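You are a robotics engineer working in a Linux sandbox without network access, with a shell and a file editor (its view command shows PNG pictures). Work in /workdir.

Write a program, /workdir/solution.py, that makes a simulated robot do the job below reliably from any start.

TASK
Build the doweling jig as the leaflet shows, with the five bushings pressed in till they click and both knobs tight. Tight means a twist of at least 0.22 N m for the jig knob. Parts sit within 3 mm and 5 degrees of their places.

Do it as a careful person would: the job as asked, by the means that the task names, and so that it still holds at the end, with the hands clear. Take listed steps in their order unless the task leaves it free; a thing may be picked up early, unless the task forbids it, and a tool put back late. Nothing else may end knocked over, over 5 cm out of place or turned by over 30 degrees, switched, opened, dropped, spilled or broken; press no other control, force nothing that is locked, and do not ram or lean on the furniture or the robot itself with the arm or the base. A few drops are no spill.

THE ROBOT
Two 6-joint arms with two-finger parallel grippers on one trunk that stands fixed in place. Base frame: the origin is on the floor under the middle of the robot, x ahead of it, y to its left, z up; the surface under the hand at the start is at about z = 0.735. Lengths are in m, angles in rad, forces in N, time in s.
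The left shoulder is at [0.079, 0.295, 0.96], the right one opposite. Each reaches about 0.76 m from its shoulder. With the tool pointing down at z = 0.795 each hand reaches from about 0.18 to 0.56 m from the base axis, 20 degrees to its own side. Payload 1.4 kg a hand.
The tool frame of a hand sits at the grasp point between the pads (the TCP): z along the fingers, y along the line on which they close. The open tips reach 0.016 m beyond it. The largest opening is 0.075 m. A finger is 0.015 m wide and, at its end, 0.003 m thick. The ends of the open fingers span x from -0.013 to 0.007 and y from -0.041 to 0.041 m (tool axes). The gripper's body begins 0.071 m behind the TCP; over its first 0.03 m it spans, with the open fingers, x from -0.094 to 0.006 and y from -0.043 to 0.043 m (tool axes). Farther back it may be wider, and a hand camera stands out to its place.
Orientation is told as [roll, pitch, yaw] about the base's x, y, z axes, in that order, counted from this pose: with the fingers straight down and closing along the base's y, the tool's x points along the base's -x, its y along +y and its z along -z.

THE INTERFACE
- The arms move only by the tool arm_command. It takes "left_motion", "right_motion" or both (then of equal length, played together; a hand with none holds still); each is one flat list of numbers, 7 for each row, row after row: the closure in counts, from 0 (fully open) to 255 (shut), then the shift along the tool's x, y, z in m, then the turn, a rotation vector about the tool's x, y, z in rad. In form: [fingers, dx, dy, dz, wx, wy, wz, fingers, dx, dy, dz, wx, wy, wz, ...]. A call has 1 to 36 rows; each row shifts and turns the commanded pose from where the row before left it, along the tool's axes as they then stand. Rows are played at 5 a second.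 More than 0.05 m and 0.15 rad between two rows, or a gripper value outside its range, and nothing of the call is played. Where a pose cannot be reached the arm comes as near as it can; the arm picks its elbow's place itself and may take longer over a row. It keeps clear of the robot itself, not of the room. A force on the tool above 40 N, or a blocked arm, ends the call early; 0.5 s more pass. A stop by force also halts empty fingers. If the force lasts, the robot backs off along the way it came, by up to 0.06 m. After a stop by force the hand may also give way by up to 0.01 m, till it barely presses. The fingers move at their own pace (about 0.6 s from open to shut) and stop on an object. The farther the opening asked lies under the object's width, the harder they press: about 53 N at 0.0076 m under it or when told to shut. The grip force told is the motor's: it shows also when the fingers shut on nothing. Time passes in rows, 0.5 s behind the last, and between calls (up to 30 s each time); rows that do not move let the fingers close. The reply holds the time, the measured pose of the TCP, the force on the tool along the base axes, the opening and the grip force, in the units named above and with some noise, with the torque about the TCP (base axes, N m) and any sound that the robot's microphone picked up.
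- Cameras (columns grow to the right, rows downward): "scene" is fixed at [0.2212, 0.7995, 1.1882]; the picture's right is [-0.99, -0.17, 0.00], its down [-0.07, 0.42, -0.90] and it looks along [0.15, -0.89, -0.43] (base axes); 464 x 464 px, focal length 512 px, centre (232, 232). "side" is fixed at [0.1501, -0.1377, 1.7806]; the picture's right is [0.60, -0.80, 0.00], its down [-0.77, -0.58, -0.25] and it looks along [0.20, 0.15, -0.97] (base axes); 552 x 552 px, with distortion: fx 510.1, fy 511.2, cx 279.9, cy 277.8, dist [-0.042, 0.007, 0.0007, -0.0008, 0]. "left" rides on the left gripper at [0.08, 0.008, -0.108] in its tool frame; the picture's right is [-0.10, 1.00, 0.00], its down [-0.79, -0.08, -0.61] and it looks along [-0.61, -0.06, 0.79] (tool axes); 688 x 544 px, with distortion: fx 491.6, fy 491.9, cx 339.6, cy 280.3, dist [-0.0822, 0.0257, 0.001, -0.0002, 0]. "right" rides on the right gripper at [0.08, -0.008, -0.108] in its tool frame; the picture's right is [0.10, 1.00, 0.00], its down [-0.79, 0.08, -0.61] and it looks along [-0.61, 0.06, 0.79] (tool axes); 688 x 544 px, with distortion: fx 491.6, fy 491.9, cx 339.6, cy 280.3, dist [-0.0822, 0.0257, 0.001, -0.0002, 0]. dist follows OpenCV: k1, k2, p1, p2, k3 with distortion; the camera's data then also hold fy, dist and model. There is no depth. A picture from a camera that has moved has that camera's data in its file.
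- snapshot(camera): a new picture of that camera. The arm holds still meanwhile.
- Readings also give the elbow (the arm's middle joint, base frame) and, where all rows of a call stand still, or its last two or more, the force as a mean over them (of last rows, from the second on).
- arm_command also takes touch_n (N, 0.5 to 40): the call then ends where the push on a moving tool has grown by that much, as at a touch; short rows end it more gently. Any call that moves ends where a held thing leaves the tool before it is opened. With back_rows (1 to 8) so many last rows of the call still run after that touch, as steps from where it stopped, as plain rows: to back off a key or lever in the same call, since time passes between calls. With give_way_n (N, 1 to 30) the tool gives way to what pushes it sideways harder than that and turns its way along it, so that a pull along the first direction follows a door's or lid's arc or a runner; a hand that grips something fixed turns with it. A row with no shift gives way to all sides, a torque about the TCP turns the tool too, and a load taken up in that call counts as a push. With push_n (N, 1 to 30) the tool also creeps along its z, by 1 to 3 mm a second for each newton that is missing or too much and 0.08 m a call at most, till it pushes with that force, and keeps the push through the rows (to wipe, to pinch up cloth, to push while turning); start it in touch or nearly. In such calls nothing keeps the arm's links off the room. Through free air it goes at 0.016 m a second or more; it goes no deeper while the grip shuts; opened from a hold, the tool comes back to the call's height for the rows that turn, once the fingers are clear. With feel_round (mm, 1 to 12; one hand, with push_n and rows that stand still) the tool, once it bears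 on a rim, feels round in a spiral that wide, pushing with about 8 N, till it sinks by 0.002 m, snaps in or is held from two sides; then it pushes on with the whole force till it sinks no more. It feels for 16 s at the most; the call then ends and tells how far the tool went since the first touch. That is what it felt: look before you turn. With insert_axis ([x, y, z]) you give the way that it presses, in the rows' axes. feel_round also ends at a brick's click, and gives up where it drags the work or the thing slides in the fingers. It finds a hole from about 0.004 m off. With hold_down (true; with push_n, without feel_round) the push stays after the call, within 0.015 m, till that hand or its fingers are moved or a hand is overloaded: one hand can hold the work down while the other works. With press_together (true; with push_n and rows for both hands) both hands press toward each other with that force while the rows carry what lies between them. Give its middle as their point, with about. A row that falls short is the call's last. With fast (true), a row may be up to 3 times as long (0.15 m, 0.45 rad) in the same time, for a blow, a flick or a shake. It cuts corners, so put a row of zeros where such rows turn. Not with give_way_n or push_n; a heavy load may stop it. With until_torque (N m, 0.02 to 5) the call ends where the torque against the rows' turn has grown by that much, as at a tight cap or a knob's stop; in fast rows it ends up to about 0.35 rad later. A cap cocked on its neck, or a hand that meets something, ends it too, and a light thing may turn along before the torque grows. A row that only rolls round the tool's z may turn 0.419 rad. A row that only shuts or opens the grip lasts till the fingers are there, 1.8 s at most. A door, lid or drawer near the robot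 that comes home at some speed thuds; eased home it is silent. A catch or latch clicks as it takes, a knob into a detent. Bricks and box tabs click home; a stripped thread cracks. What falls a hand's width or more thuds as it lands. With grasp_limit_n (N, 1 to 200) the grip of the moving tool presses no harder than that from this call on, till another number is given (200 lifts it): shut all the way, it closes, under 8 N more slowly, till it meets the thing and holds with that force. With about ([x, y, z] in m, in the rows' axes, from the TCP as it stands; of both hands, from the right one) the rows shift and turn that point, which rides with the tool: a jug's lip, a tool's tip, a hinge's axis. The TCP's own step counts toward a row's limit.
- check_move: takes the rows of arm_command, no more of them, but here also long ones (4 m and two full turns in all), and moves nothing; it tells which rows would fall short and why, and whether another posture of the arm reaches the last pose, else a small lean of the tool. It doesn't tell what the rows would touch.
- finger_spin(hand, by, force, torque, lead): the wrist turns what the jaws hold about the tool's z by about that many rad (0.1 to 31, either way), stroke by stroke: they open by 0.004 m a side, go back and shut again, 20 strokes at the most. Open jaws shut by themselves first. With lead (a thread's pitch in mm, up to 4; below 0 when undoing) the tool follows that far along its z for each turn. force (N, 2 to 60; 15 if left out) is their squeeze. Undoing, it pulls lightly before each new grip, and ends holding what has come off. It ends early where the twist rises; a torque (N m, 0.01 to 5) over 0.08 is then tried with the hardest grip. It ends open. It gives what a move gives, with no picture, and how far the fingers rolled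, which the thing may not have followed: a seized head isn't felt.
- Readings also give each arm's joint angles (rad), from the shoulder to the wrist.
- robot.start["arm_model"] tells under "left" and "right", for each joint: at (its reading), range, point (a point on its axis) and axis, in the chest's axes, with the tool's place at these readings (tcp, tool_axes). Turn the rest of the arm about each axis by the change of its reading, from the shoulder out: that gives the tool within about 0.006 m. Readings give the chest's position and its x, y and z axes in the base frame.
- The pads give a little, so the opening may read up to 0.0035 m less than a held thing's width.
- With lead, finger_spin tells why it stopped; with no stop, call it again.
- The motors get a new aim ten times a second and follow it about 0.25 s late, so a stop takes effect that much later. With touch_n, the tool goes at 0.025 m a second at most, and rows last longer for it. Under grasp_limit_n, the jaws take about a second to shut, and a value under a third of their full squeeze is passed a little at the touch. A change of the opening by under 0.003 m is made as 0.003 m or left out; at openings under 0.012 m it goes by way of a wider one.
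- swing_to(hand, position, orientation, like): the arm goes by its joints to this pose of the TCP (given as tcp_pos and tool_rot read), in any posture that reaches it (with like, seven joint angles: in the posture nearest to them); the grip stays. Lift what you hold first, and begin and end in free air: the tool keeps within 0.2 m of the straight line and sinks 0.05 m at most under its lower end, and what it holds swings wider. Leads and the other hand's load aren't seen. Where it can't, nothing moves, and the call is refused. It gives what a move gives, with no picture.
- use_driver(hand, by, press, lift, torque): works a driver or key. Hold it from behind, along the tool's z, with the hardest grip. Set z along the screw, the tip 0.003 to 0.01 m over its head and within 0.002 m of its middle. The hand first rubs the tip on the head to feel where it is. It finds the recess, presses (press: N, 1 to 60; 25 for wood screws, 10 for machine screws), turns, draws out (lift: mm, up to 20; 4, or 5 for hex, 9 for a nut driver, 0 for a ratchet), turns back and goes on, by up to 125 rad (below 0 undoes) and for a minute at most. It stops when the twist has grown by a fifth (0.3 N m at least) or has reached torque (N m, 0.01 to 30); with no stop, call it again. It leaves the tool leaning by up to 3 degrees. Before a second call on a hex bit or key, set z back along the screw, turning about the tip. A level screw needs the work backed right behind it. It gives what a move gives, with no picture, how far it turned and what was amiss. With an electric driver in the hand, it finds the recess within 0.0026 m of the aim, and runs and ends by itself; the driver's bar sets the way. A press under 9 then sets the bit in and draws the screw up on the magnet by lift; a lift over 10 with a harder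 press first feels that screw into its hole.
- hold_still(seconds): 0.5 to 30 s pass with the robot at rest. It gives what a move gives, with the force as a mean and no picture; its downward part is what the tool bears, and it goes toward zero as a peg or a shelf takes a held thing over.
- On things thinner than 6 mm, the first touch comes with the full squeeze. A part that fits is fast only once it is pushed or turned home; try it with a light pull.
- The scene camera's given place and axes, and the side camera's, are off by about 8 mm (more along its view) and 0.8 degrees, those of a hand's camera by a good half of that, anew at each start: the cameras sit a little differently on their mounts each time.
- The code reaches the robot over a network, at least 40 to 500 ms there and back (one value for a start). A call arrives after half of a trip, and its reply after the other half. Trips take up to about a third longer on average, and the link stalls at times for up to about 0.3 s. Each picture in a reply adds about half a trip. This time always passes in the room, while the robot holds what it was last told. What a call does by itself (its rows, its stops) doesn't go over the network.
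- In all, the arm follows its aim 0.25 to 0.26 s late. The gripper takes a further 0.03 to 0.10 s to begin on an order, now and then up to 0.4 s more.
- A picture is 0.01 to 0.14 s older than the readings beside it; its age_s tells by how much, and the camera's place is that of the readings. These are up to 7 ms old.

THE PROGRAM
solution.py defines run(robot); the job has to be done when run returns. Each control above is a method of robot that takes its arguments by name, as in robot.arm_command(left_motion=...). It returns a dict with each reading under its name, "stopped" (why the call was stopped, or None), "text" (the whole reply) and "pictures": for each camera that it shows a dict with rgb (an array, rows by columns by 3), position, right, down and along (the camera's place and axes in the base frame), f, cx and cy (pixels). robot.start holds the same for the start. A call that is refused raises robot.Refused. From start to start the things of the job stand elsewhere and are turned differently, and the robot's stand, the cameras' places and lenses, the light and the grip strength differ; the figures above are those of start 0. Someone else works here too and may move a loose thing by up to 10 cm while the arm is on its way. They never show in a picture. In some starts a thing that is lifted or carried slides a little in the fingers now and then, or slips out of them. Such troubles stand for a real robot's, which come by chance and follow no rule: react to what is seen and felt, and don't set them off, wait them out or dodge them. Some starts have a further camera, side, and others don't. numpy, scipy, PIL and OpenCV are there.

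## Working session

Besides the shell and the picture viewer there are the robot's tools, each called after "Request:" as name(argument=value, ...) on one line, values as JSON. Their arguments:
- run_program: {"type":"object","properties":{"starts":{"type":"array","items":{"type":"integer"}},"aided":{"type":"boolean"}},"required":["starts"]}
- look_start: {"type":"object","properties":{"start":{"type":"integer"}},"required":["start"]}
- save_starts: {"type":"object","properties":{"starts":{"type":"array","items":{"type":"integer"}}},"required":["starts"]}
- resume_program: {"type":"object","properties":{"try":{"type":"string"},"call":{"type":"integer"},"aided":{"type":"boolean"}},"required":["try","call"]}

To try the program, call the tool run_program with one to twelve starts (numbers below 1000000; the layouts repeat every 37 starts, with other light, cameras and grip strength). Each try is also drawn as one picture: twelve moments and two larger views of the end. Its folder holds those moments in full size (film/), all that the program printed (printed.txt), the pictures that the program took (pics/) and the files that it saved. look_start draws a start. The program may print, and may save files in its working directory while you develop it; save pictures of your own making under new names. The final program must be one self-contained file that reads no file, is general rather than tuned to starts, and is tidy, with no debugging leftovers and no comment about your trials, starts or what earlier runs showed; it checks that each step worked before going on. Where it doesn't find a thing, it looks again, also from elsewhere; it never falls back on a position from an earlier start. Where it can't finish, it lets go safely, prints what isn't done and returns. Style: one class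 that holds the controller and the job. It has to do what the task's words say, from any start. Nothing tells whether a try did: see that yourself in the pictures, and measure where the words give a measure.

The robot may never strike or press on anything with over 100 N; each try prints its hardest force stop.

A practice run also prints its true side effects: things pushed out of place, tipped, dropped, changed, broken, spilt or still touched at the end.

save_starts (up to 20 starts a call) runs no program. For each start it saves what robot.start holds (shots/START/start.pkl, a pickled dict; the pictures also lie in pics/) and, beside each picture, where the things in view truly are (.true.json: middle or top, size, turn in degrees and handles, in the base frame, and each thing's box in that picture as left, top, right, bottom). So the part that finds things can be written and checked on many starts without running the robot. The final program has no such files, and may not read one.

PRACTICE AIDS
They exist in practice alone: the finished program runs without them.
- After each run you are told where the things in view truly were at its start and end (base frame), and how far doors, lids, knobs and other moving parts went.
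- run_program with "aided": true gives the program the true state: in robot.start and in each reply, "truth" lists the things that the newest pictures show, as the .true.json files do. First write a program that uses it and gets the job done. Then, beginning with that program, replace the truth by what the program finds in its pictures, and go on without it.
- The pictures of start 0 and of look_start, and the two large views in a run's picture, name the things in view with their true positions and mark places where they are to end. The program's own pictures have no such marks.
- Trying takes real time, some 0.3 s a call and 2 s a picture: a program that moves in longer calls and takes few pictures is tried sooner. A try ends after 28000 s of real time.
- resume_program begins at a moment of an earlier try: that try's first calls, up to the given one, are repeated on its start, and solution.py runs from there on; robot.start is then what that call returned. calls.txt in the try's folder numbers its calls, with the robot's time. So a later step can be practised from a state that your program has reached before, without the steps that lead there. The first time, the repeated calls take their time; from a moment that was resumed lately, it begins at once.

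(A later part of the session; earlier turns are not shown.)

```bash
cd /workdir && cat dev/d_image.py dev/e_class.py
```

```text
# ---------------------------------------------------------------- pictures

TONES = np.array([[0.3, 0.5, 0.2], [0.55, -0.55, 0.0], [0.25, 0.25, -0.5]], np.float32).T
TINTS = np.array([[0.3, 0.5, 0.2], [1, -1, 0], [0, 1, -1]]).T
VIVID = np.float32([1, 5, 5])
FAINT_EDGE = 0.02
SWELL = 0.7  # by how many pixels light and blur may make a thing look larger or smaller


def develop(picture):
    """A view: the undistorted picture with its brightness and colour channels."""
    lens = np.array([[picture["f"], 0, picture["cx"]], [0, picture.get("fy", picture["f"]), picture["cy"]], [0, 0, 1]])
    rgb = cv2.undistort(np.ascontiguousarray(picture["rgb"]), lens, np.array(picture.get("dist", np.zeros(5)), float))
    grey = np.median(rgb[::8, ::8], (0, 1)) + 1
    tones = cv2.GaussianBlur(np.float32(rgb * (grey.mean() / grey)) @ TONES, (0, 0), 0.8)
    return Record(rgb=rgb, tones=tones, focal=np.diag(lens)[:2], centre=lens[:2, 2], fields={},
                  free=np.ones(rgb.shape[:2], np.uint8))


def project(view, camera, points):
    seen = local(camera, points)
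    return seen[..., :2] / np.maximum(seen[..., 2:], 1e-3) * view.focal + view.centre


def sample(image, pixels, blend=cv2.INTER_LINEAR):
    """The image's values at the pixels (rows by columns by 2); zero outside of it."""
    return cv2.remap(image, pixels.astype(np.float32).clip(-1e4, 1e4), None, blend)


def edge_weight(strength):
    return strength**2 / (strength**2 + FAINT_EDGE**2)


def edge_field(view, blur):
    """Sharp edges as vectors at twice the angle of their normal, spread by blur pixels. Colour counts for more than
    brightness: it tells steel from the bench, and shadows have none."""
    if not view.fields:
        gain = 0.125 * VIVID / (view.tones[..., :1] + 30)
        gx, gy = cv2.Sobel(view.tones, -1, 1, 0) * gain, cv2.Sobel(view.tones, -1, 0, 1) * gain
        field = np.dstack([(gx * gx - gy * gy).sum(2), 2 * (gx * gy).sum(2)])
        size, angle = np.linalg.norm(field, axis=2)**0.5 + 1e-6, np.arctan2(field[..., 1], field[..., 0]) / 2
        grid, step = np.dstack(np.indices(size.shape)[::-1]), np.dstack([np.cos(angle), np.sin(angle)])
        beside = np.array([sample(size, grid + away * step) for away in (-1, 1, -3, 3)])
        sharp = (size - beside[2:].min(0)).clip(0) * (size >= beside[:2].max(0))
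        view.fields[0] = field * (view.free * edge_weight(sharp) / size**2)[..., None]
    if blur not in view.fields:
        view.fields[blur] = cv2.GaussianBlur(view.fields[0], (0, 0), blur) * np.float32(3.5 * blur)
    return view.fields[blur]


def field_score(view, blur, pixels, normals):
    """For each row of pixels: how well they lie on edges that have these normals."""
    found = sample(edge_field(view, blur), pixels)
    return (found[..., 0] * (normals[:, 0]**2 - normals[:, 1]**2) + found[..., 1] * 2 * normals.prod(1)).clip(-0.2, 1).mean(-1)


def find_edges(view, pixels, normals, reach):
    """For each pixel: how far along its normal the best edge within reach lies, and that edge's weight."""
    steps = np.arange(-reach - 1, reach + 1.1, 0.5)
    across = pixels[:, None] + steps[:, None] * normals[:, None]
    profile = sum(sample(view.tones, across + k * (normals[:, ::-1] * (-1, 1))[:, None]) for k in (-1.3, 0, 1.3)) / 3
    slope = np.linalg.norm(profile[:, 2:] - profile[:, :-2], axis=2)
    before, middle, after, steps = slope[:, :-2], slope[:, 1:-1], slope[:, 2:], steps[2:-2]
    weight = edge_weight(middle / (profile[:, 2:-2, 0] + 30)) * ((middle >= before) & (middle > after))
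    best = np.arange(len(pixels)), (weight * middle**0.3 * np.exp(-0.5 * (steps / reach)**2)).argmax(1)
    bend = np.minimum(before[best] - 2 * middle[best] + after[best], -1e-6)
    return steps[best[1]] + np.clip(0.25 * (before[best] - after[best]) / bend, -0.3, 0.3), weight[best]


def pixel_motion(view, camera, points):
    """How the pixels of points in the base frame move (n x 2 x 6) with a motion (v, w) of these points."""
    seen = local(camera, points)
    slope = np.concatenate([np.tile(np.eye(2), (len(seen), 1, 1)), -(seen[:, :2] / seen[:, 2:])[..., None]], 2)
    slope = slope * (view.focal / seen[:, 2:])[..., None] @ camera[:3, :3].T
    return np.concatenate([slope, np.cross(points[:, None], slope)], 2)


def trace(view, camera, frame, points, tangents):
    """Edge points of a frame: their places in the base frame, their pixels and their normals in the picture."""
    points = place(frame, points)
    pixels = project(view, camera, points)
    along = project(view, camera, points + 1e-5 * tangents @ frame[:3, :3].T) - pixels
    return points, pixels, along[:, ::-1] * (-1, 1) / (np.linalg.norm(along, axis=1, keepdims=True) + 1e-15)


def in_view(view, pixels):
    return sample(view.free, pixels[None], cv2.INTER_NEAREST)[0] > 0


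def paint_out(free, pixels, rim):
    hull = cv2.convexHull(pixels.clip(-5000, 5000).round().astype(np.int32))
    cv2.fillConvexPoly(free, hull, 0)
    cv2.polylines(free, [hull], True, 0, rim)


def best_shift(view, pixels, normals, modes, random):
    """Anneals the amounts of the modes (n x 2 x k, pixels for one sigma each) that best lay the points on edges."""
    size = np.sqrt((modes**2).sum(1).mean(0)) + 1e-9
    blur = max([1] + [b for b in (2, 4, 8) if b < 0.5 * size.max()])
    tries, spread = np.zeros((1, len(size))), np.full(len(size), 1.3)
    while True:
        for count in 1200, 400:
            parents = tries[random.integers(len(tries), size=count)]
            tries = np.vstack([tries, parents + spread * random.standard_normal(parents.shape)])
            score = field_score(view, blur, pixels + np.einsum("nik,tk->tni", modes, tries, optimize=True), normals)
            tries = tries[np.argsort(0.004 * (tries**2).sum(1) - score)[:30]]
            spread = np.minimum(0.7 * blur / size, 0.7)
        if blur == 1:
            return tries[0]
        blur //= 2


# A map of the bench from above, in cells of 2.5 mm.
CELL = 2.5 * MM
BENCH = np.dstack(np.meshgrid(np.arange(0.11, 0.86, CELL), np.arange(-0.74, 0.48, CELL), indexing="ij"))


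def bench_at(height):
    return np.dstack([BENCH, np.full(BENCH.shape[:2], TABLE + height)])


def footprint_peaks(values, known, size, yaws, count):
    """The best places (score, x, y, yaw) for a rectangle that is high in the map and low all around."""
    half = int((np.hypot(*size) / 2 + 0.022) / CELL)
    cells = np.dstack(np.mgrid[-half:half + 1, -half:half + 1]) * CELL
    best, best_yaw = np.full(values.shape, -9.0), np.zeros(values.shape)
    for yaw in yaws:
        gap = (abs(cells @ rot_z(yaw)[:2, :2]) - np.array(size) / 2).max(2)
        inner, outer = gap < 0, (gap > 0.007) & (gap < 0.02)
        kernel = (inner / inner.sum() - outer / outer.sum()).astype(np.float32)
        score = cv2.filter2D(((values - 0.3) * known).astype(np.float32), -1, kernel, borderType=cv2.BORDER_CONSTANT)
        best, best_yaw = np.maximum(best, score), np.where(score > best, yaw, best_yaw)
    peaks = np.argwhere(best >= cv2.dilate(best, np.ones((9, 9))))
    return sorted(((best[i, j], *BENCH[i, j], best_yaw[i, j]) for i, j in peaks if best[i, j] > 0.1), reverse=True)[:count]


def blobs(bench, wanted):
    """The spots (x, y, 0) in the wanted part of the map where something small lies on plain bench, best first."""
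    radius = np.hypot(*np.mgrid[-20:21, -20:21]) * CELL

    def mean(values, window):
        total, count = (cv2.filter2D(np.float32(layer * bench.known), -1, window / window.sum()) for layer in (values, 1))
        return total / (count + 0.1)

    def lone(values, size, near, far):
        plain = np.maximum(bench.edgy, bench.solid) < 0.25
        return mean(values, np.exp(-(radius / size)**4)) * mean(plain, (radius > near) & (radius < far)).clip(0)**0.5

    score = np.maximum(lone(0.2 * bench.solid + 0.8 * bench.edgy, 0.014, 0.022, 0.035), 0.8 * lone(bench.solid, 0.02, 0.036, 0.05))
    peaks = np.argwhere((score >= cv2.dilate(score, np.ones((11, 11)))) & (score > 0.2) & wanted)
    return [np.r_[BENCH[i, j], 0] for i, j in sorted(peaks, key=lambda peak: -score[tuple(peak)])]


def leaflet_in(bench, behind):
    """The frame of the leaflet, which leans back from a long pale edge beyond this x, or None."""
    cells, best = np.dstack(np.mgrid[-45:46, -100:101]) * CELL, (0.3, None)
    for yaw in np.arange(-24, 25, 1.5) * DEG:
        back, along = np.moveaxis(cells @ rot_z(yaw)[:2, :2], 2, 0)
        sheet = (back > 0) & (back < 0.015) & (abs(along) < 0.21)
        around = (back > -0.02) & (back < 0.015) & (abs(along) < 0.24) & ~sheet
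        score = cv2.filter2D(np.float32(bench.pale), -1, sheet / sheet.sum() - around / around.sum(), borderType=cv2.BORDER_CONSTANT)
        score *= BENCH[..., 0] > behind
        if score.max() > best[0]:
            foot = pose((*BENCH[np.unravel_index(score.argmax(), score.shape)], TABLE), rot_z(yaw) @ rot_y(25 * DEG))
            best = score.max(), foot @ pose((0.046, 0, 0))
    return best[1]


def new_part(kind, frame=None, parent=None):
    """A thing on the bench. Its frame counts from its parent: the base frame (None), a hand or the bed."""
    return Record(identity=object(), kind=kind, shape=SHAPES.get(kind), frame=frame, parent=parent, slot=None)


def on_bench(shift, turn):
    """The spread of a pose that is free only along the bench."""
    return np.array([shift, shift, 0.4 * MM, 0.1 * DEG, 0.1 * DEG, turn])


class Mishap(Exception):
    """A step that did not work."""


class Lost(Mishap):
    """A part is no longer where it was believed to be."""

    def __init__(self, part, message):
        super().__init__(message)
        self.part = part


class JigBuilder:
    """The controller and the job."""

    def __init__(self, robot):
        self.robot, self.reading = robot, robot.start
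        self.random = np.random.default_rng(0)
        self.parts, self.closure = [], dict.fromkeys(HANDS, 0)
        self.command = {hand: self.read_tool(hand) for hand in HANDS}
        self.calibration = {hand: CALIBRATION_MEAN.copy() for hand in HANDS}
        self.slots = dict(zip(HANDS, np.arange(2 * TRUNK.stop).reshape(2, -1)))
        self.doubt = np.diag(np.tile(CALIBRATION_SPREAD**2, 2)) + np.tile(np.diag(SHARED_SPREAD**2), (2, 2))
        self.play_taken_at = {hand: self.joints(hand) for hand in HANDS}
        self.bed, self.tied = self.add(new_part("bed", pose((0, 0, TABLE))), on_bench(0.1, 0.5)), set()
        self.seats, self.shunned, self.heard = seats(), [], ""
        self.surveys, self.span, self.bench_area, self.carried = 0, (-0.3, 0.1), None, None
        self.mount = {}
        for hand in HANDS:
            picture = robot.start["pictures"][hand]
            axes = Rotation.from_matrix(np.c_[picture["right"], picture["down"], picture["along"]]).as_matrix()
            self.mount[hand] = inverse(self.read_tool(hand)) @ pose(picture["position"], axes)

    # ------------------------------------------------------------ what is believed

    def read_tool(self, hand):
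        roll, pitch, yaw = self.reading[hand + "_tool_rot"]
        return pose(self.reading[hand + "_tcp_pos"], rot_z(yaw) @ rot_y(pitch) @ rot_x(roll) @ DOWN)

    def joints(self, hand):
        return solve_joints(hand, self.read_tool(hand))

    def trunk(self, hand):
        return twisted(CHEST, self.calibration[hand][TRUNK]) @ inverse(CHEST)

    def true_chain(self, hand, joints):
        return chain(hand, joints + error_basis(hand, joints) @ self.calibration[hand], self.trunk(hand))

    def joints_for(self, hand, tool):
        """The joint readings at which the tool truly has this pose."""
        joints = solve_joints(hand, inverse(self.trunk(hand)) @ tool)
        return joints - error_basis(hand, joints) @ self.calibration[hand]

    def tool(self, hand):
        """Where the tool truly is, as far as it is known."""
        return self.true_chain(hand, self.joints(hand))[0]

    def camera_on(self, hand):
        return twisted(self.mount[hand], self.calibration[hand][MOUNT])

    def camera(self, view):
        return self.true_chain(view.hand, view.joints)[0] @ self.camera_on(view.hand)

    def origin(self, part, view=None):
        """The frame that the part's own counts from."""
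        if part.parent is None:
            return np.eye(4)
        if part.parent is self.bed:
            return self.bed.frame
        return self.true_chain(view.hand, view.joints)[0] if view and view.hand == part.parent else self.tool(part.parent)

    def where(self, part, view=None):
        return self.origin(part, view) @ part.frame

    def add(self, part, spread):
        part.slot = len(self.doubt) + np.arange(6)
        self.doubt = np.pad(self.doubt, (0, 6))
        self.parts.append(part)
        self.forget(part, spread)
        return part

    def loose(self, kind):
        """The known parts of this kind that have no seat yet."""
        return [part for part in self.parts if part.kind == kind and all(seat.part is not part for seat in self.seats)]

    def lacking(self, kind):
        """How many parts of this kind are still to be found."""
        return max(sum(seat.kind == kind for seat in self.seats), 1) - sum(part.kind == kind for part in self.parts)

    def forget(self, part, spread):
        """Starts the part's pose anew, with this spread of its shifts and turns."""
        self.doubt[part.slot] = self.doubt[:, part.slot] = 0
        self.loosen(part, spread)

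    def loosen(self, part, spread):
        self.doubt[part.slot, part.slot] += np.square(spread)

    def renew_play(self, hand, joints):
        """The farther the joints have gone, the less their last play says about the present one."""
        kept = 0.8 * np.exp(-abs(joints - self.play_taken_at[hand]).max() / 0.15)
        slot = self.slots[hand][PLAY]
        self.play_taken_at[hand] = joints
        self.calibration[hand][PLAY] *= kept
        self.doubt[slot] *= kept
        self.doubt[:, slot] *= kept
        self.doubt[slot, slot] += (1 - kept**2) * JOINT_PLAY**2

    def influence(self, view, part):
        """How the part moves (v, w) before the camera with each unknown."""
        hand, slot = view.hand, self.slots[view.hand]
        tool, points, directions = self.true_chain(hand, view.joints)
        out = np.zeros((6, len(self.doubt)))
        if part.parent != hand:
            out[:, slot] = -np.c_[np.cross(points, directions), directions].T @ error_basis(hand, view.joints)
            out[:, slot[TRUNK]] = -screws(CHEST[:3, 3], np.eye(3))
        out[:, slot[MOUNT]] = -screws(place(tool, self.camera_on(hand)[:3, 3]), tool[:3, :3])
        if part.slot is not None:
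            out[:, part.slot] = screws(self.where(part, view)[:3, 3], self.origin(part, view)[:3, :3])
        if part.parent is self.bed:
            out[:, self.bed.slot] = screws(self.bed.frame[:3, 3], np.eye(3))
        return out

    def belief(self):
        return dict(self.calibration), [part.frame for part in self.parts]

    def believe(self, belief, change):
        for hand in HANDS:
            self.calibration[hand] = belief[0][hand] + change[self.slots[hand]]
        for part, frame in zip(self.parts, belief[1]):
            part.frame = twisted(frame, change[part.slot])

    def memory(self):
        return deepcopy((self.belief(), self.doubt, self.play_taken_at))

    def recall(self, memory):
        belief, self.doubt, self.play_taken_at = deepcopy(memory)
        self.believe(belief, np.zeros(len(self.doubt)))

    # ------------------------------------------------------------ seeing

    def make_view(self, hand, picture):
        view = develop(picture)
        view.hand, view.joints, view.width = hand, self.joints(hand), self.reading[hand + "_gripper_width"]
        return view

    def mask_gripper(self, view, fingers=True):
        camera = self.camera_on(view.hand)
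        view.free[:], view.fields = 0, {}
        view.free[6:-6, 6:-6] = 1
        body = np.array([[x, y, z] for x, z in ((8, -52), (8, -95), (-70, -66)) for y in (-90, 90)]) * MM
        for corners in [body] + [finger_corners(view.width, side) for side in (-1, 1) if fingers]:
            paint_out(view.free, project(view, camera, corners), 9)

    def visible_edges(self, view, part):
        """The part's edge points and tangents that nothing known hides, in its own frame, and their share of all."""
        if part.kind == "fingers":
            return *finger_edges(view.width), 1.0
        camera, frame = self.camera(view), self.where(part, view)
        eye = camera[:3, 3]
        step = max(norm(eye - frame[:3, 3]), 0.15) / (70 if RADIUS[part.kind] > 0.05 else 180)
        points, tangents = edges_from(part.shape, local(frame, eye), step)
        spots = place(frame, points)
        shown = in_view(view, project(view, camera, spots))
        shown[shown] = ~self.hidden(spots[shown], eye, view, part)
        return points[shown], tangents[shown], shown.mean()

    def hidden(self, spots, eye, view, but=None):
        """Which of the spots lie behind the robot's plinth or a known thing."""
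        behind = crossed(PLINTH, spots, eye, 3 * MM)
        if len(spots):
            middle = spots.mean(0)
            sight, size = eye - middle, np.linalg.norm(spots - middle, axis=1).max()
            for other in self.parts:
                there = self.where(other, view)
                away = there[:3, 3] - middle
                away -= sight * np.clip(away @ sight / (sight @ sight), 0, 1)
                if other is not but and away @ away < (size + RADIUS[other.kind])**2:
                    behind |= crossed(other.shape, local(there, spots), local(there, eye))
        return behind

    def sight(self, view, part, needed=0.4):
        """Fits the part to the picture's edges and, if enough of them are there, takes in what that tells
        of the part and of the arm. Returns the share of its edges that were found."""
        before, change = self.belief(), np.zeros(len(self.doubt))
        *edges, _ = self.visible_edges(view, part)
        if len(edges[0]) < 15:
            return 0.0
        camera, influence = self.camera(view), self.influence(view, part)
        spots, pixels, normals = trace(view, camera, self.where(part, view), *edges)
        motion = pixel_motion(view, camera, spots)
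        whiten = np.linalg.cholesky(np.einsum("nik,nil->kl", motion, motion) / len(spots) + 1e-6 * np.eye(6)).T
        sizes, shapes = np.linalg.eigh(whiten @ influence @ self.doubt @ influence.T @ whiten.T)
        if sizes[-1] > 1:
            shapes, sizes = shapes[:, sizes > 0.1], np.sqrt(sizes[sizes > 0.1])
            amounts = best_shift(view, pixels, normals, motion @ np.linalg.solve(whiten, shapes * sizes), self.random)
            change = self.doubt @ influence.T @ whiten.T @ shapes @ (amounts / sizes)
        for reach in 4, 3, 3, 2, 2:
            self.believe(before, change)
            if reach != 2:
                *edges, _ = self.visible_edges(view, part)
            if len(edges[0]) < 15:
                share = 0.0
                break
            camera, influence = self.camera(view), self.influence(view, part)
            spots, pixels, normals = trace(view, camera, self.where(part, view), *edges)
            offset, weight = find_edges(view, pixels, normals, reach)
            swell = np.tanh(((pixels - pixels.mean(0)) * normals).sum(1) / 3)
            left = offset - swell * np.clip((weight * swell) @ offset / (weight @ swell**2 + 1), -SWELL, SWELL)
            share = float((weight * np.exp(-0.5 * (left / 1.2)**2)).mean())
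            weight = weight / (1 + (3 * left / reach)**2) * 4 * min(1, 40 / len(offset))
            slope = np.einsum("ni,nik->nk", normals, pixel_motion(view, camera, spots))
            weighed = slope.T * weight - np.outer(slope.T @ (weight * swell), weight * swell) / (weight @ swell**2 + (0.4 * SWELL)**-2)
            firmness, lever = weighed @ slope, self.doubt @ influence.T
            gain = lever @ np.linalg.inv(np.eye(6) + firmness @ influence @ lever)
            change = gain @ (weighed @ offset + firmness @ influence @ change)
        self.believe(before, change * (share >= needed))
        if share >= needed:
            self.doubt -= gain @ firmness @ lever.T
            self.doubt = (self.doubt + self.doubt.T) / 2
        return share

    def nudge(self, view, part, frame):
        """Takes in that the view shows the part roughly at this frame."""
        now, lever = self.where(part, view), self.doubt @ self.influence(view, part).T
        basis = screws(now[:3, 3], np.eye(3))
        rough = basis @ np.diag(np.repeat([6 * MM, 3 * DEG], 3)**2) @ basis.T
        gain = lever @ np.linalg.inv(self.influence(view, part) @ lever + rough)
        self.believe(self.belief(), gain @ basis @ twist_between(now, frame))
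        self.doubt = self.doubt - gain @ lever.T

    def fit_camera(self, views):
        """Finds how a hand's camera sits by the open fingers, which alone stay sharp in the mean of its views."""
        hand, before, fits = views[0].hand, self.memory(), []
        mean = Record(**{**vars(views[0]), "tones": np.mean([view.tones for view in views], 0), "free": views[0].free.copy()})
        for nearer in np.arange(-24, 25, 8) * MM:
            self.recall(before)
            self.calibration[hand][MOUNT][:3] = nearer * self.mount[hand][:3, 2]
            self.mask_gripper(mean, fingers=False)
            fits.append((self.sight(mean, new_part("fingers", np.eye(4), hand)) - abs(nearer), self.memory()))
        self.recall(max(fits, key=lambda fit: fit[0])[1])
        for view in views:
            self.mask_gripper(view)

    def fit_lengthwise(self, view, part):
        """Shifts a long part along itself to where its ends and holes fit best. Returns whether they are borne out."""
        points, tangents, _ = self.visible_edges(view, part)
        across = abs(tangents[:, 0]) < 0.7
        if across.sum() < 5:
            return True
        frame, camera, shifts = self.where(part, view), self.camera(view), np.arange(-14, 14.1, 0.5) * MM
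        spots, _, normals = trace(view, camera, frame, points[across], tangents[across])
        scores = field_score(view, 1.5, project(view, camera, spots + shifts[:, None, None] * frame[:3, 0]), normals)
        best = np.argmax(scores * (1 - abs(shifts) / 0.035))
        part.frame = part.frame @ pose((shifts[best] * (scores[best] > 0.3), 0, 0))
        return scores[best] > 0.3
```

```bash
cd /workdir && cat dev/f_find.py dev/g_move.py
```

```text
    # ------------------------------------------------------------ finding things

    def unexplained(self, view, but=()):
        """The pixels that show neither the gripper nor a known thing."""
        camera, free = self.camera(view), view.free.copy()
        for part in self.parts:
            for solid in part.shape[:1 + 4 * (part is self.bed) + 3 * (part.kind in HEADS)] * (part not in but):
                corners = place(self.where(part, view), corners_of(solid))
                if local(camera, corners)[:, 2].min() > 0.02:
                    paint_out(free, project(view, camera, corners), 7)
        return free

    def bench_map(self, views, height, but=()):
        """Seen from above: how much the bench at this height looks like wood or any solid thing, how pale and how rich
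        in edges it is, and where that is known. Things already found are left out."""
        points = bench_at(height)
        total = np.zeros((*points.shape[:2], 5), np.float32)
        for view in views:
            camera = self.camera(view)
            free = view.unexplained = self.unexplained(view, but)
            pixels, away = project(view, camera, points), camera[:3, 3] - points
            distance = np.linalg.norm(away, axis=2)
            weight = sample(free, pixels, cv2.INTER_NEAREST) * (away[..., 2] > 0.5 * distance) * away[..., 2] / distance**3
            weight[weight > 0] *= ~crossed(PLINTH, points[weight > 0], camera[:3, 3], 5 * MM)
            if weight.any():
                colour = np.log(sample(cv2.blur(view.rgb, (3, 3)), pixels) + np.float32(10))
                warmth, light = colour[..., 0] - colour[..., 2], colour[..., 1]
                warmth -= np.percentile(warmth[weight > 0], 15)
                light -= np.median(light[(weight > 0) & (warmth < 0.04)])
                edges = sample(cv2.GaussianBlur(np.linalg.norm(edge_field(view, 0), axis=2)**2, (0, 0), 3), pixels)
                layers = np.dstack([(warmth - 0.07) / 0.08, (light - 0.18) / 0.1, (-light - 0.25) / 0.2, 7 * edges, np.ones_like(light)])
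                total += weight[..., None] * layers.clip(0, 1)
        warm, pale, dark, edgy = (total[..., :4] / (total[..., 4:] + 1e-9)).transpose(2, 0, 1)
        return Record(wood=np.maximum(warm, pale), solid=np.maximum(warm, dark), pale=pale, edgy=edgy, known=total[..., 4] > 0)

    def bed_guesses(self, view):
        """The frames at which the bed may lie, by the patches of wood in a view."""
        bench = self.bench_map([view], 0.02, but=self.parts)
        peaks = footprint_peaks(bench.wood, bench.known, (0.285, 0.115), np.arange(0, np.pi, 4 * DEG), 2)
        frames = [pose((x, y, TABLE), rot_z(turn)) for _, x, y, yaw in peaks for turn in (yaw, yaw + np.pi)]
        return [frame for frame in frames + [self.bed.frame] if frame[:3, 0] @ self.bed.frame[:3, 0] > 0.5] if self.tied else frames

    def find_bed(self, views):
        """Finds the bed, and which way round it lies, in the views of one hand, whose own errors may still be unknown.
        Of the guesses that fit one view it keeps the one that the others bear out best."""
        def fit(view):
            self.renew_play(view.hand, view.joints)
            return self.sight(view, self.bed, 0.5), len(self.visible_edges(view, self.bed)[0])

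        before, guesses, best = self.memory(), [], (0.68, None)
        for view, frame in [(view, frame) for view in views for frame in self.bed_guesses(view)]:
            self.bed.frame = self.bed.frame if self.tied else frame
            self.nudge(view, self.bed, frame)
            guesses.append((fit(view), view, self.memory()))
            self.recall(before)
        for first, seen_in, memory in sorted(guesses, key=lambda guess: -guess[0][0] * guess[0][1] / (guess[0][1] + 15))[:5]:
            self.recall(memory)
            shares, counts = np.transpose([first] + [fit(view) for view in views if view is not seen_in])
            if shares @ counts / (counts.sum() + 40) > best[0]:
                best = shares @ counts / (counts.sum() + 40), self.memory()
        self.recall(best[1] or before)
        if best[1]:
            self.tied.add(views[0].hand)
        for view in views:
            view.fields = {}

    def best_views(self, views, spot, count=3):
        """The views that show this spot of the bench best."""
        around = spot + 0.014 * np.array([[0, 0, 0], [1, 0, 0], [-1, 0, 0], [0, 1, 0], [0, -1, 0]])
        rated = []
        for view in views:
            camera = self.camera(view)
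            eye = camera[:3, 3]
            shown = in_view(view, project(view, camera, around))
            shown[shown] = ~self.hidden(around[shown], eye, view)
            if shown.sum() >= 3:
                rated.append((shown.mean()**2 * (eye[2] - spot[2])**0.5 / norm(eye - spot)**1.5, len(rated), view))
        return [view for rating, _, view in sorted(rated, reverse=True)[:count] if rating > 0.45 * max(rated)[0]]

    def match(self, views, kind, frames, reach, together=True):
        """Shifts each frame along the bench, by up to reach, to where its edges fit best: (score, frame), best first."""
        shifts, found = np.mgrid[-7:8, -7:8].reshape(2, -1).T * reach / 7, []
        for frame in frames:
            scores, total = [np.zeros(len(shifts))], 20
            for view in views:
                (*edges, shown), camera = self.visible_edges(view, new_part(kind, frame)), self.camera(view)
                if len(edges[0]) >= 15:
                    spots, pixels, normals = trace(view, camera, frame, *edges)
                    moved = pixels + np.einsum("nik,tk->tni", pixel_motion(view, camera, spots)[..., :2], shifts)
                    blur = 3 if reach / 7 * view.focal[0] / norm(camera[:3, 3] - frame[:3, 3]) > 2.4 else 1.5 if together else 1
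                    scores.append(field_score(view, blur, moved, normals) * len(spots))
                    total += len(spots) * (1 if kind in FOOTPRINTS else max(1, 0.8 / shown))
            score = np.sum(scores, 0)
            found.append(((score.max() if together else np.max(scores, 1).sum()) / total, shifted(frame, np.r_[shifts[score.argmax()], 0])))
        return sorted(found, key=lambda pair: -pair[0])

    def surroundings(self, view, kind, frame):
        """How many stray edges lie just around the thing, how much better it stands out from the bench than its
        border does, and its colour against the bench: lightness, redness and yellowness, as logs of ratios."""
        camera = self.camera(view)
        eye, outside = local(frame, camera[:3, 3]), np.ones_like(view.free)
        for solid in SHAPES[kind]:
            if solid.kind != "ring":
                paint_out(outside, project(view, camera, place(frame, corners_of(solid))), 1)
        scale = view.focal[0] / norm(eye)
        x, y, width, height = cv2.boundingRect(1 - outside)
        box = np.s_[max(y - 45, 0):y + height + 45, max(x - 45, 0):x + width + 45]
        out, inward = (cv2.distanceTransform(mask, cv2.DIST_L2, 3) for mask in (outside[box], 1 - outside[box]))
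        free, colour = view.unexplained[box] > 0, np.log(cv2.blur(view.rgb[box], (3, 3)) + 8.0) @ TINTS
        own, border = free & (inward > 0.8 * MM * scale), free & (out > 1.5 + MM * scale) & (out < 1.5 + 5 * MM * scale)
        ground = colour[free & (out > 8 * MM * scale) & (out < 45)]
        if min(own.sum(), border.sum(), len(ground)) < 10:
            return np.full(5, np.nan)
        colour -= np.median(ground[ground[:, 1] + ground[:, 2] <= np.median(ground[:, 1] + ground[:, 2])], 0)
        odd = np.minimum(np.linalg.norm(colour / (0.6, 0.035, 0.045), axis=2), 1)
        stray = (np.linalg.norm(edge_field(view, 0)[box][border], axis=1)**4).sum() / ((out > 0) & (out < 1.2)).sum()
        return np.r_[stray, odd[own].mean() - odd[border].mean(), np.median(colour[own], 0)]

    def identify(self, views, kind, frames, reach):
        """The likeliest place of a thing of this kind that lies about like one of the frames: its score and frame."""
        best = Record(score=-1.0, kind=kind, frame=frames[0])
        coarse = self.match(views, kind, frames, reach)
        for score, frame in coarse[:6]:
            if score > max(0.12, coarse[0][0] - 0.15):
                turns = np.linspace(-6, 6, 5) * DEG * np.sqrt(min(1, 0.03 / RADIUS[kind])) if len(frames) > 1 else [0]
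                score, frame = self.match(views, kind, [twisted(frame, np.r_[np.zeros(5), turn]) for turn in turns], 2.5 * MM, False)[0]
                looks = np.array([self.surroundings(view, kind, frame) for view in views])
                if np.isfinite(looks).any() and not self.taken(frame):
                    looks = np.nanmean(looks, 0)
                    low, high = np.reshape(COLOURS[kind], (3, 2)).T
                    off_colour = np.maximum(np.maximum(low - looks[2:], looks[2:] - high), 0) @ (0.4, 1.5, 1.2)
                    total = score * (1 + 1.4 * looks[1]) - 0.22 * looks[0] - off_colour
                    if total > best.score:
                        best = Record(score=total, kind=kind, frame=frame, feat=np.r_[score,0,off_colour,looks])
        return best

    def best_sightings(self, views, spot, kinds, ways=1):
        """For each kind and way to rest: how well it explains what these views show at a spot. Best first."""
        views = self.best_views(views, spot + (TABLE + 0.01) * UP)
        found = [self.identify(views, kind, laid_out(way, spot), 0.014 + 0.005 * (RADIUS[kind] > 0.035))
                 for kind in kinds for way in RESTS[kind][:ways]]
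        return sorted(found, key=lambda sighting: -sighting.score)

    def taken(self, frame):
        """Whether a known thing is already there."""
        spot = place(frame, [(0, 0, 2 * MM)])
        return any(distance_to(part.shape, local(self.where(part), spot))[0] < 6 * MM for part in self.parts)

    def accept(self, views, sighting):
        """Takes the sighted thing into what is believed."""
        part = self.add(new_part(sighting.kind, sighting.frame), on_bench(2 * MM, 0.1 * MM / RADIUS[sighting.kind] * 12))
        for view in self.best_views(views, sighting.frame[:3, 3] + 0.02 * UP, 3 + 5 * (part.kind in FOOTPRINTS)):
            self.renew_play(view.hand, view.joints)
            self.sight(view, part, 0.55)
        for view in views:
            view.unexplained = self.unexplained(view)
        self.span = min(self.span[0], part.frame[1, 3]), max(self.span[1], part.frame[1, 3])

    def find_large(self, views):
        """Finds the long parts and the holder."""
        bench = self.bench_map(views, 0.012)
        for kind in filter(self.lacking, FOOTPRINTS):
            found = [self.identify(self.best_views(views, np.array([x, y, TABLE + 0.02])), kind,
                                   [pose((x, y, TABLE), rot_z(yaw + turn * DEG)) for turn in range(-6, 7, 2)], 0.011)
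                     for _, x, y, yaw in footprint_peaks(bench.wood, bench.known, FOOTPRINTS[kind], np.arange(0, np.pi, 4 * DEG), 4)]
            best = max(found, key=lambda sighting: sighting.score, default=None)
            if best and best.score > LIKELY:
                self.accept(views, best)

    def find_small(self, views, ways=1, count=60, looks=8):
        """Finds the small parts that are lacking; goes for a close look at those that the views leave in doubt."""
        def kinds():
            return [kind for kind in RESTS if kind not in FOOTPRINTS and self.lacking(kind)]

        bench = self.bench_map(views, 0.008)
        wanted = (abs(BENCH - self.bed.frame[:2, 3]) < (0.4, 0.56)).all(2) & (BENCH[..., 0] < 0.78)
        doubtful = []
        for rank, spot in enumerate(blobs(bench, wanted)[:count]):
            for best in self.best_sightings(views, spot, kinds(), ways)[:1]:
                if best.score > SURE:
                    self.accept(views, best)
                elif best.score > 0.2:
                    doubtful.append((best.score - 0.004 * rank, best.frame))
        for _, frame in sorted(doubtful, key=lambda pair: -pair[0]):
            if looks and kinds() and not self.taken(frame):
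                looks -= 1
                for view in self.look_at(frame[:3, 3], 0.1):
                    best = self.best_sightings([view], frame[:3, 3] * (1, 1, 0), kinds(), ways)[0]
                    if best.score > LIKELY:
                        self.accept([view], best)

    def survey(self, ways=1):
        """Looks over the whole bench with both hands, each time from somewhat other places."""
        offset, views = SURVEY_OFFSETS[self.surveys % len(SURVEY_OFFSETS)], []
        for hand in HANDS:
            self.set_jaws(hand, OPEN)
            if self.surveys:
                self.park(hand)
        self.surveys += 1
        for lookouts in zip(*LOOKOUTS.values()):
            aims = {hand: within_range(hand, pose(np.add(at[:3], offset), rot_z(at[4]) @ rot_y(at[3]) @ DOWN))
                    for hand, at in zip(HANDS, lookouts)}
            self.play({hand: self.rows(hand, [aim], straight=False) for hand, aim in aims.items()}, rest=2)
            views += [self.look(hand) for hand in HANDS]
        for hand in HANDS[::-1]:
            own = [view for view in views if view.hand == hand]
            if self.surveys == 1:
                self.fit_camera(own)
            self.find_bed(own)
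        views = [view for view in views if view.hand in self.tied]
        if views:
            leaflet = leaflet_in(self.bench_map(views, 0), self.bed.frame[0, 3] + 0.12)
            if leaflet is not None and self.lacking("leaflet"):
                self.add(new_part("leaflet", leaflet), np.zeros(6))
            self.find_large(views)
            self.find_small(views, ways)

    # ------------------------------------------------------------ moving

    def call(self, control, **arguments):
        try:
            self.reading = getattr(self.robot, control)(**arguments)
        except self.robot.Refused as refusal:
            raise Mishap(f"a move was refused ({refusal})") from refusal
        self.heard += "".join(line for line in self.reading["text"].splitlines() if line.startswith("heard"))
        return self.reading["stopped"]

    def as_read(self, hand, tool):
        """What the tool reads when it truly has this pose."""
        return chain(hand, self.joints_for(hand, tool))[0]

    def loaded(self, hand, tool, point, force):
        """The joints to command so that the soft arm, held at this pose, pushes on a point with this force."""
        joints = self.joints_for(hand, tool)
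        _, points, directions = self.true_chain(hand, joints)
        return joints + np.cross(directions, point - points) @ force / STIFFNESS

    def rows(self, hand, aims, step=0.045, straight=True, fast=False):
        """Rows that lead the hand's command through these poses, straight or by its joints."""
        here, rows = self.command[hand], []
        for aim in aims:
            start, whole, joints = here, twist_between(here, aim), solve_joints(hand, np.array([here, aim]))
            longest = np.array([step, 0.148]) * (2.2 if fast else 1)
            count = int(max(np.linalg.norm(whole.reshape(2, 3), axis=1) / longest)) + 1
            while True:
                way = [start] + [twisted(start, whole * share) if straight else chain(hand, (1 - share, share) @ joints)[0]
                                 for share in np.arange(1, count) / count] + [aim]
                steps = np.array([twist_between(np.eye(4), inverse(a) @ b) for a, b in zip(way, way[1:])])
                if (np.linalg.norm(steps.reshape(-1, 2, 3), axis=2) < longest * (1.08, 1)).all():
                    break
                count, straight = count + 1, straight or count > 80
            here, rows = aim, rows + steps.tolist()
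        return rows

    def play(self, rows, rest=1, **options):
        """Plays rows ({hand: rows}) and a few still ones behind them. Returns why it stopped early, or None."""
        count = max(map(len, rows.values())) + rest
        for first in range(0, count, 36):
            batch = {hand: np.array((own + [[0.0] * 6] * count)[:count][first:first + 36]) for hand, own in rows.items()}
            motions = {hand + "_motion": np.insert(own, 0, self.closure[hand], 1).ravel().tolist() for hand, own in batch.items()}
            stopped = self.call("arm_command", **motions, **options)
            for hand, own in batch.items():
                for row in own:
                    self.command[hand] = self.command[hand] @ pose(row[:3], rot(row[3:]))
                if stopped or "out of reach" in self.reading["text"]:
                    self.command[hand] = self.read_tool(hand)
            if stopped and self.carried and "left the tool" in stopped:
                raise Lost(self.carried.part, f"the {self.carried.part.kind} slipped out")
            if stopped:
                return stopped

    def steer(self, hand, aims, step=0.015, rest=1):
        """Moves the command on by as much as the tool has to go to pass through these true poses."""
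        here = self.read_tool(hand)
        aims = [twisted(here, self.lead(hand) + twist_between(here, self.as_read(hand, aim))) for aim in aims]
        return self.play({hand: self.rows(hand, aims, step)}, rest)

    def lead(self, hand):
        """How far the command is shifted and turned beyond the tool; the soft arm pushes in proportion."""
        return twist_between(self.read_tool(hand), self.command[hand])

    def relax(self, hand):
        """Takes the command back to where the tool is."""
        self.play({hand: self.rows(hand, [self.read_tool(hand)], 0.02)})

    def look(self, hand):
        view = self.make_view(hand, self.robot.snapshot(camera=hand)["pictures"][hand])
        self.renew_play(hand, view.joints)
        self.mask_gripper(view)
        view.unexplained = self.unexplained(view)
        return view

    def set_jaws(self, hand, width):
        self.closure[hand] = float(np.clip(255 * (1 - width / OPEN), 0, 255))

    def work_jaws(self, hand, width):
        self.set_jaws(hand, width)
        self.play({hand: []}, rest=2)
        return self.reading[hand + "_gripper_width"]

    def lifted(self, hand, tool, points, height):
        """A pose in reach, about above this one, at which all the hand's points are so high over the bench."""
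        raised = shifted(tool, UP * max(TABLE + height - place(tool, points)[:, 2].min(), 0))
        inward = (shoulder(hand) - tool[:3, 3]) * (1, 1, 0)
        tries = np.array([shifted(raised, inward / norm(inward) * pull) for pull in (0, 0.02, 0.05, 0.08, -0.03, 0.12, -0.07, 0.16)])
        return tries[np.argmax(np.minimum(self.margin(hand, tries), 0.05))]

    def travel(self, hand, goal):
        """Takes the hand and what it holds through free air to this pose."""
        held = self.held_by(hand)
        points, slack = gripper_points(max(self.reading[hand + "_gripper_width"], OPEN * (1 - self.closure[hand] / 255)))
        for part in held:
            body = points_on(part.shape)
            points, slack = np.vstack([points, place(part.frame, body)]), np.r_[slack, np.full(len(body), 2 * MM)]
        start, best = self.tool(hand), None
        for height in 0, 0.08, 0.14, 0.18, 0.23:
            stops = [self.lifted(hand, end, points, height) for end in (start, goal) if height] + [goal]
            postures = [self.joints(hand)] + [self.joints_for(hand, stop) for stop in stops]
            way = np.array([self.true_chain(hand, joints)[0] for a, b in zip(postures, postures[1:])
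                            for joints in np.linspace(a, b, 2 + int(abs(b - a).max() / 0.04))])
            swept = points @ way[:, :3, :3].swapaxes(1, 2) + way[:, None, :3, 3]
            room = self.room(swept, slack, held)
            needed = np.min([room[end] + np.linalg.norm((swept - swept[end]) * (0.7, 0.7, 0.1), axis=2).min(1) for end in (0, -1)], 0)
            spare = min((room - np.minimum(needed, 0.028)).min() + 3 * MM, 0)
            if best is None or spare > best[0]:
                best = spare, stops
            if spare == 0:
                break
        stops = [stop for stop, last in zip(best[1], [start] + best[1]) if stop is goal or norm(twist_between(last, stop)) > 5 * MM]
        if self.play({hand: self.rows(hand, np.repeat([self.as_read(hand, stop) for stop in stops], 2, 0), straight=False)}, rest=0):
            raise Mishap(f"the {hand} arm was stopped on its way")
        if norm(self.lead(hand)[:3]) > 0.025:
            self.command[hand] = self.read_tool(hand)

    def settle(self, hand, aim, across, along, points=((0, 0, 0.01),), tries=5, step=0.015):
        """Works the soft arm up to this pose, till these points of the tool's frame are near enough across and along
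        the vertical. Returns the miss that is left, in multiples of what was allowed."""
        for left in range(tries, -1, -1):
            miss = place(self.tool(hand), points) - place(aim, points)
            miss = max(np.hypot(miss[:, 0], miss[:, 1]).max() / across, abs(miss[:, 2]).max() / along)
            if norm(self.lead(hand)[:3]) > 0.014:
                self.relax(hand)
                raise Mishap(f"something is in the way of the {hand} hand")
            if miss < 1 or not left:
                return miss
            self.steer(hand, [aim], step)

    def park(self, hand):
        """Takes the hand out of the way."""
        parked = pose((0.24, 0.42 * SIDE[hand], 0.99), rot_z(0.5 * SIDE[hand]) @ DOWN)
        if norm(self.tool(hand)[:3, 3] - parked[:3, 3]) > 0.04:
            self.travel(hand, parked)

    def go_to(self, hand, goal):
        self.park(HANDS[hand == "left"])
        self.travel(hand, goal)

    def look_at(self, spot, distance):
        """Points a hand at the spot from about this far and takes a view, if any pose allows it."""
        tools = np.concatenate([facing(spot, ALL_ROUND, range(-45, 31, 15)) @ pose((0, 0, -away)) for away in (distance, distance + 0.04)])
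        options = []
        for hand in HANDS:
            eyes = (tools @ self.mount[hand])[:, :3, 3]
            steep = (eyes - spot)[:, 2] / np.linalg.norm(eyes - spot, axis=1)
            way = abs(solve_joints(hand, tools) - self.joints(hand)).max(1)
            costs = self.rate(hand, tools, OPEN, None, 0.02) + 4 * (1 - steep) + 0.15 * way + 8 * np.linalg.norm(eyes - spot, axis=1)
            options += [(costs[index], hand, index, eyes[index]) for index in np.flatnonzero(np.isfinite(costs))]
        around = spot + 0.012 * np.array([[1, 0, 0.5], [-1, 0, 0.5], [0, 1, 0.5], [0, -1, 0.5]])
        options = [(cost + self.hidden(around, eye, None).sum(), hand, index) for cost, hand, index, eye in sorted(options)[:60]]
        if not options:
            return []
        _, hand, index = min(options)
        self.set_jaws(hand, OPEN)
        self.go_to(hand, tools[index])
        self.play({hand: []}, rest=1)
        return [self.look(hand)]
```

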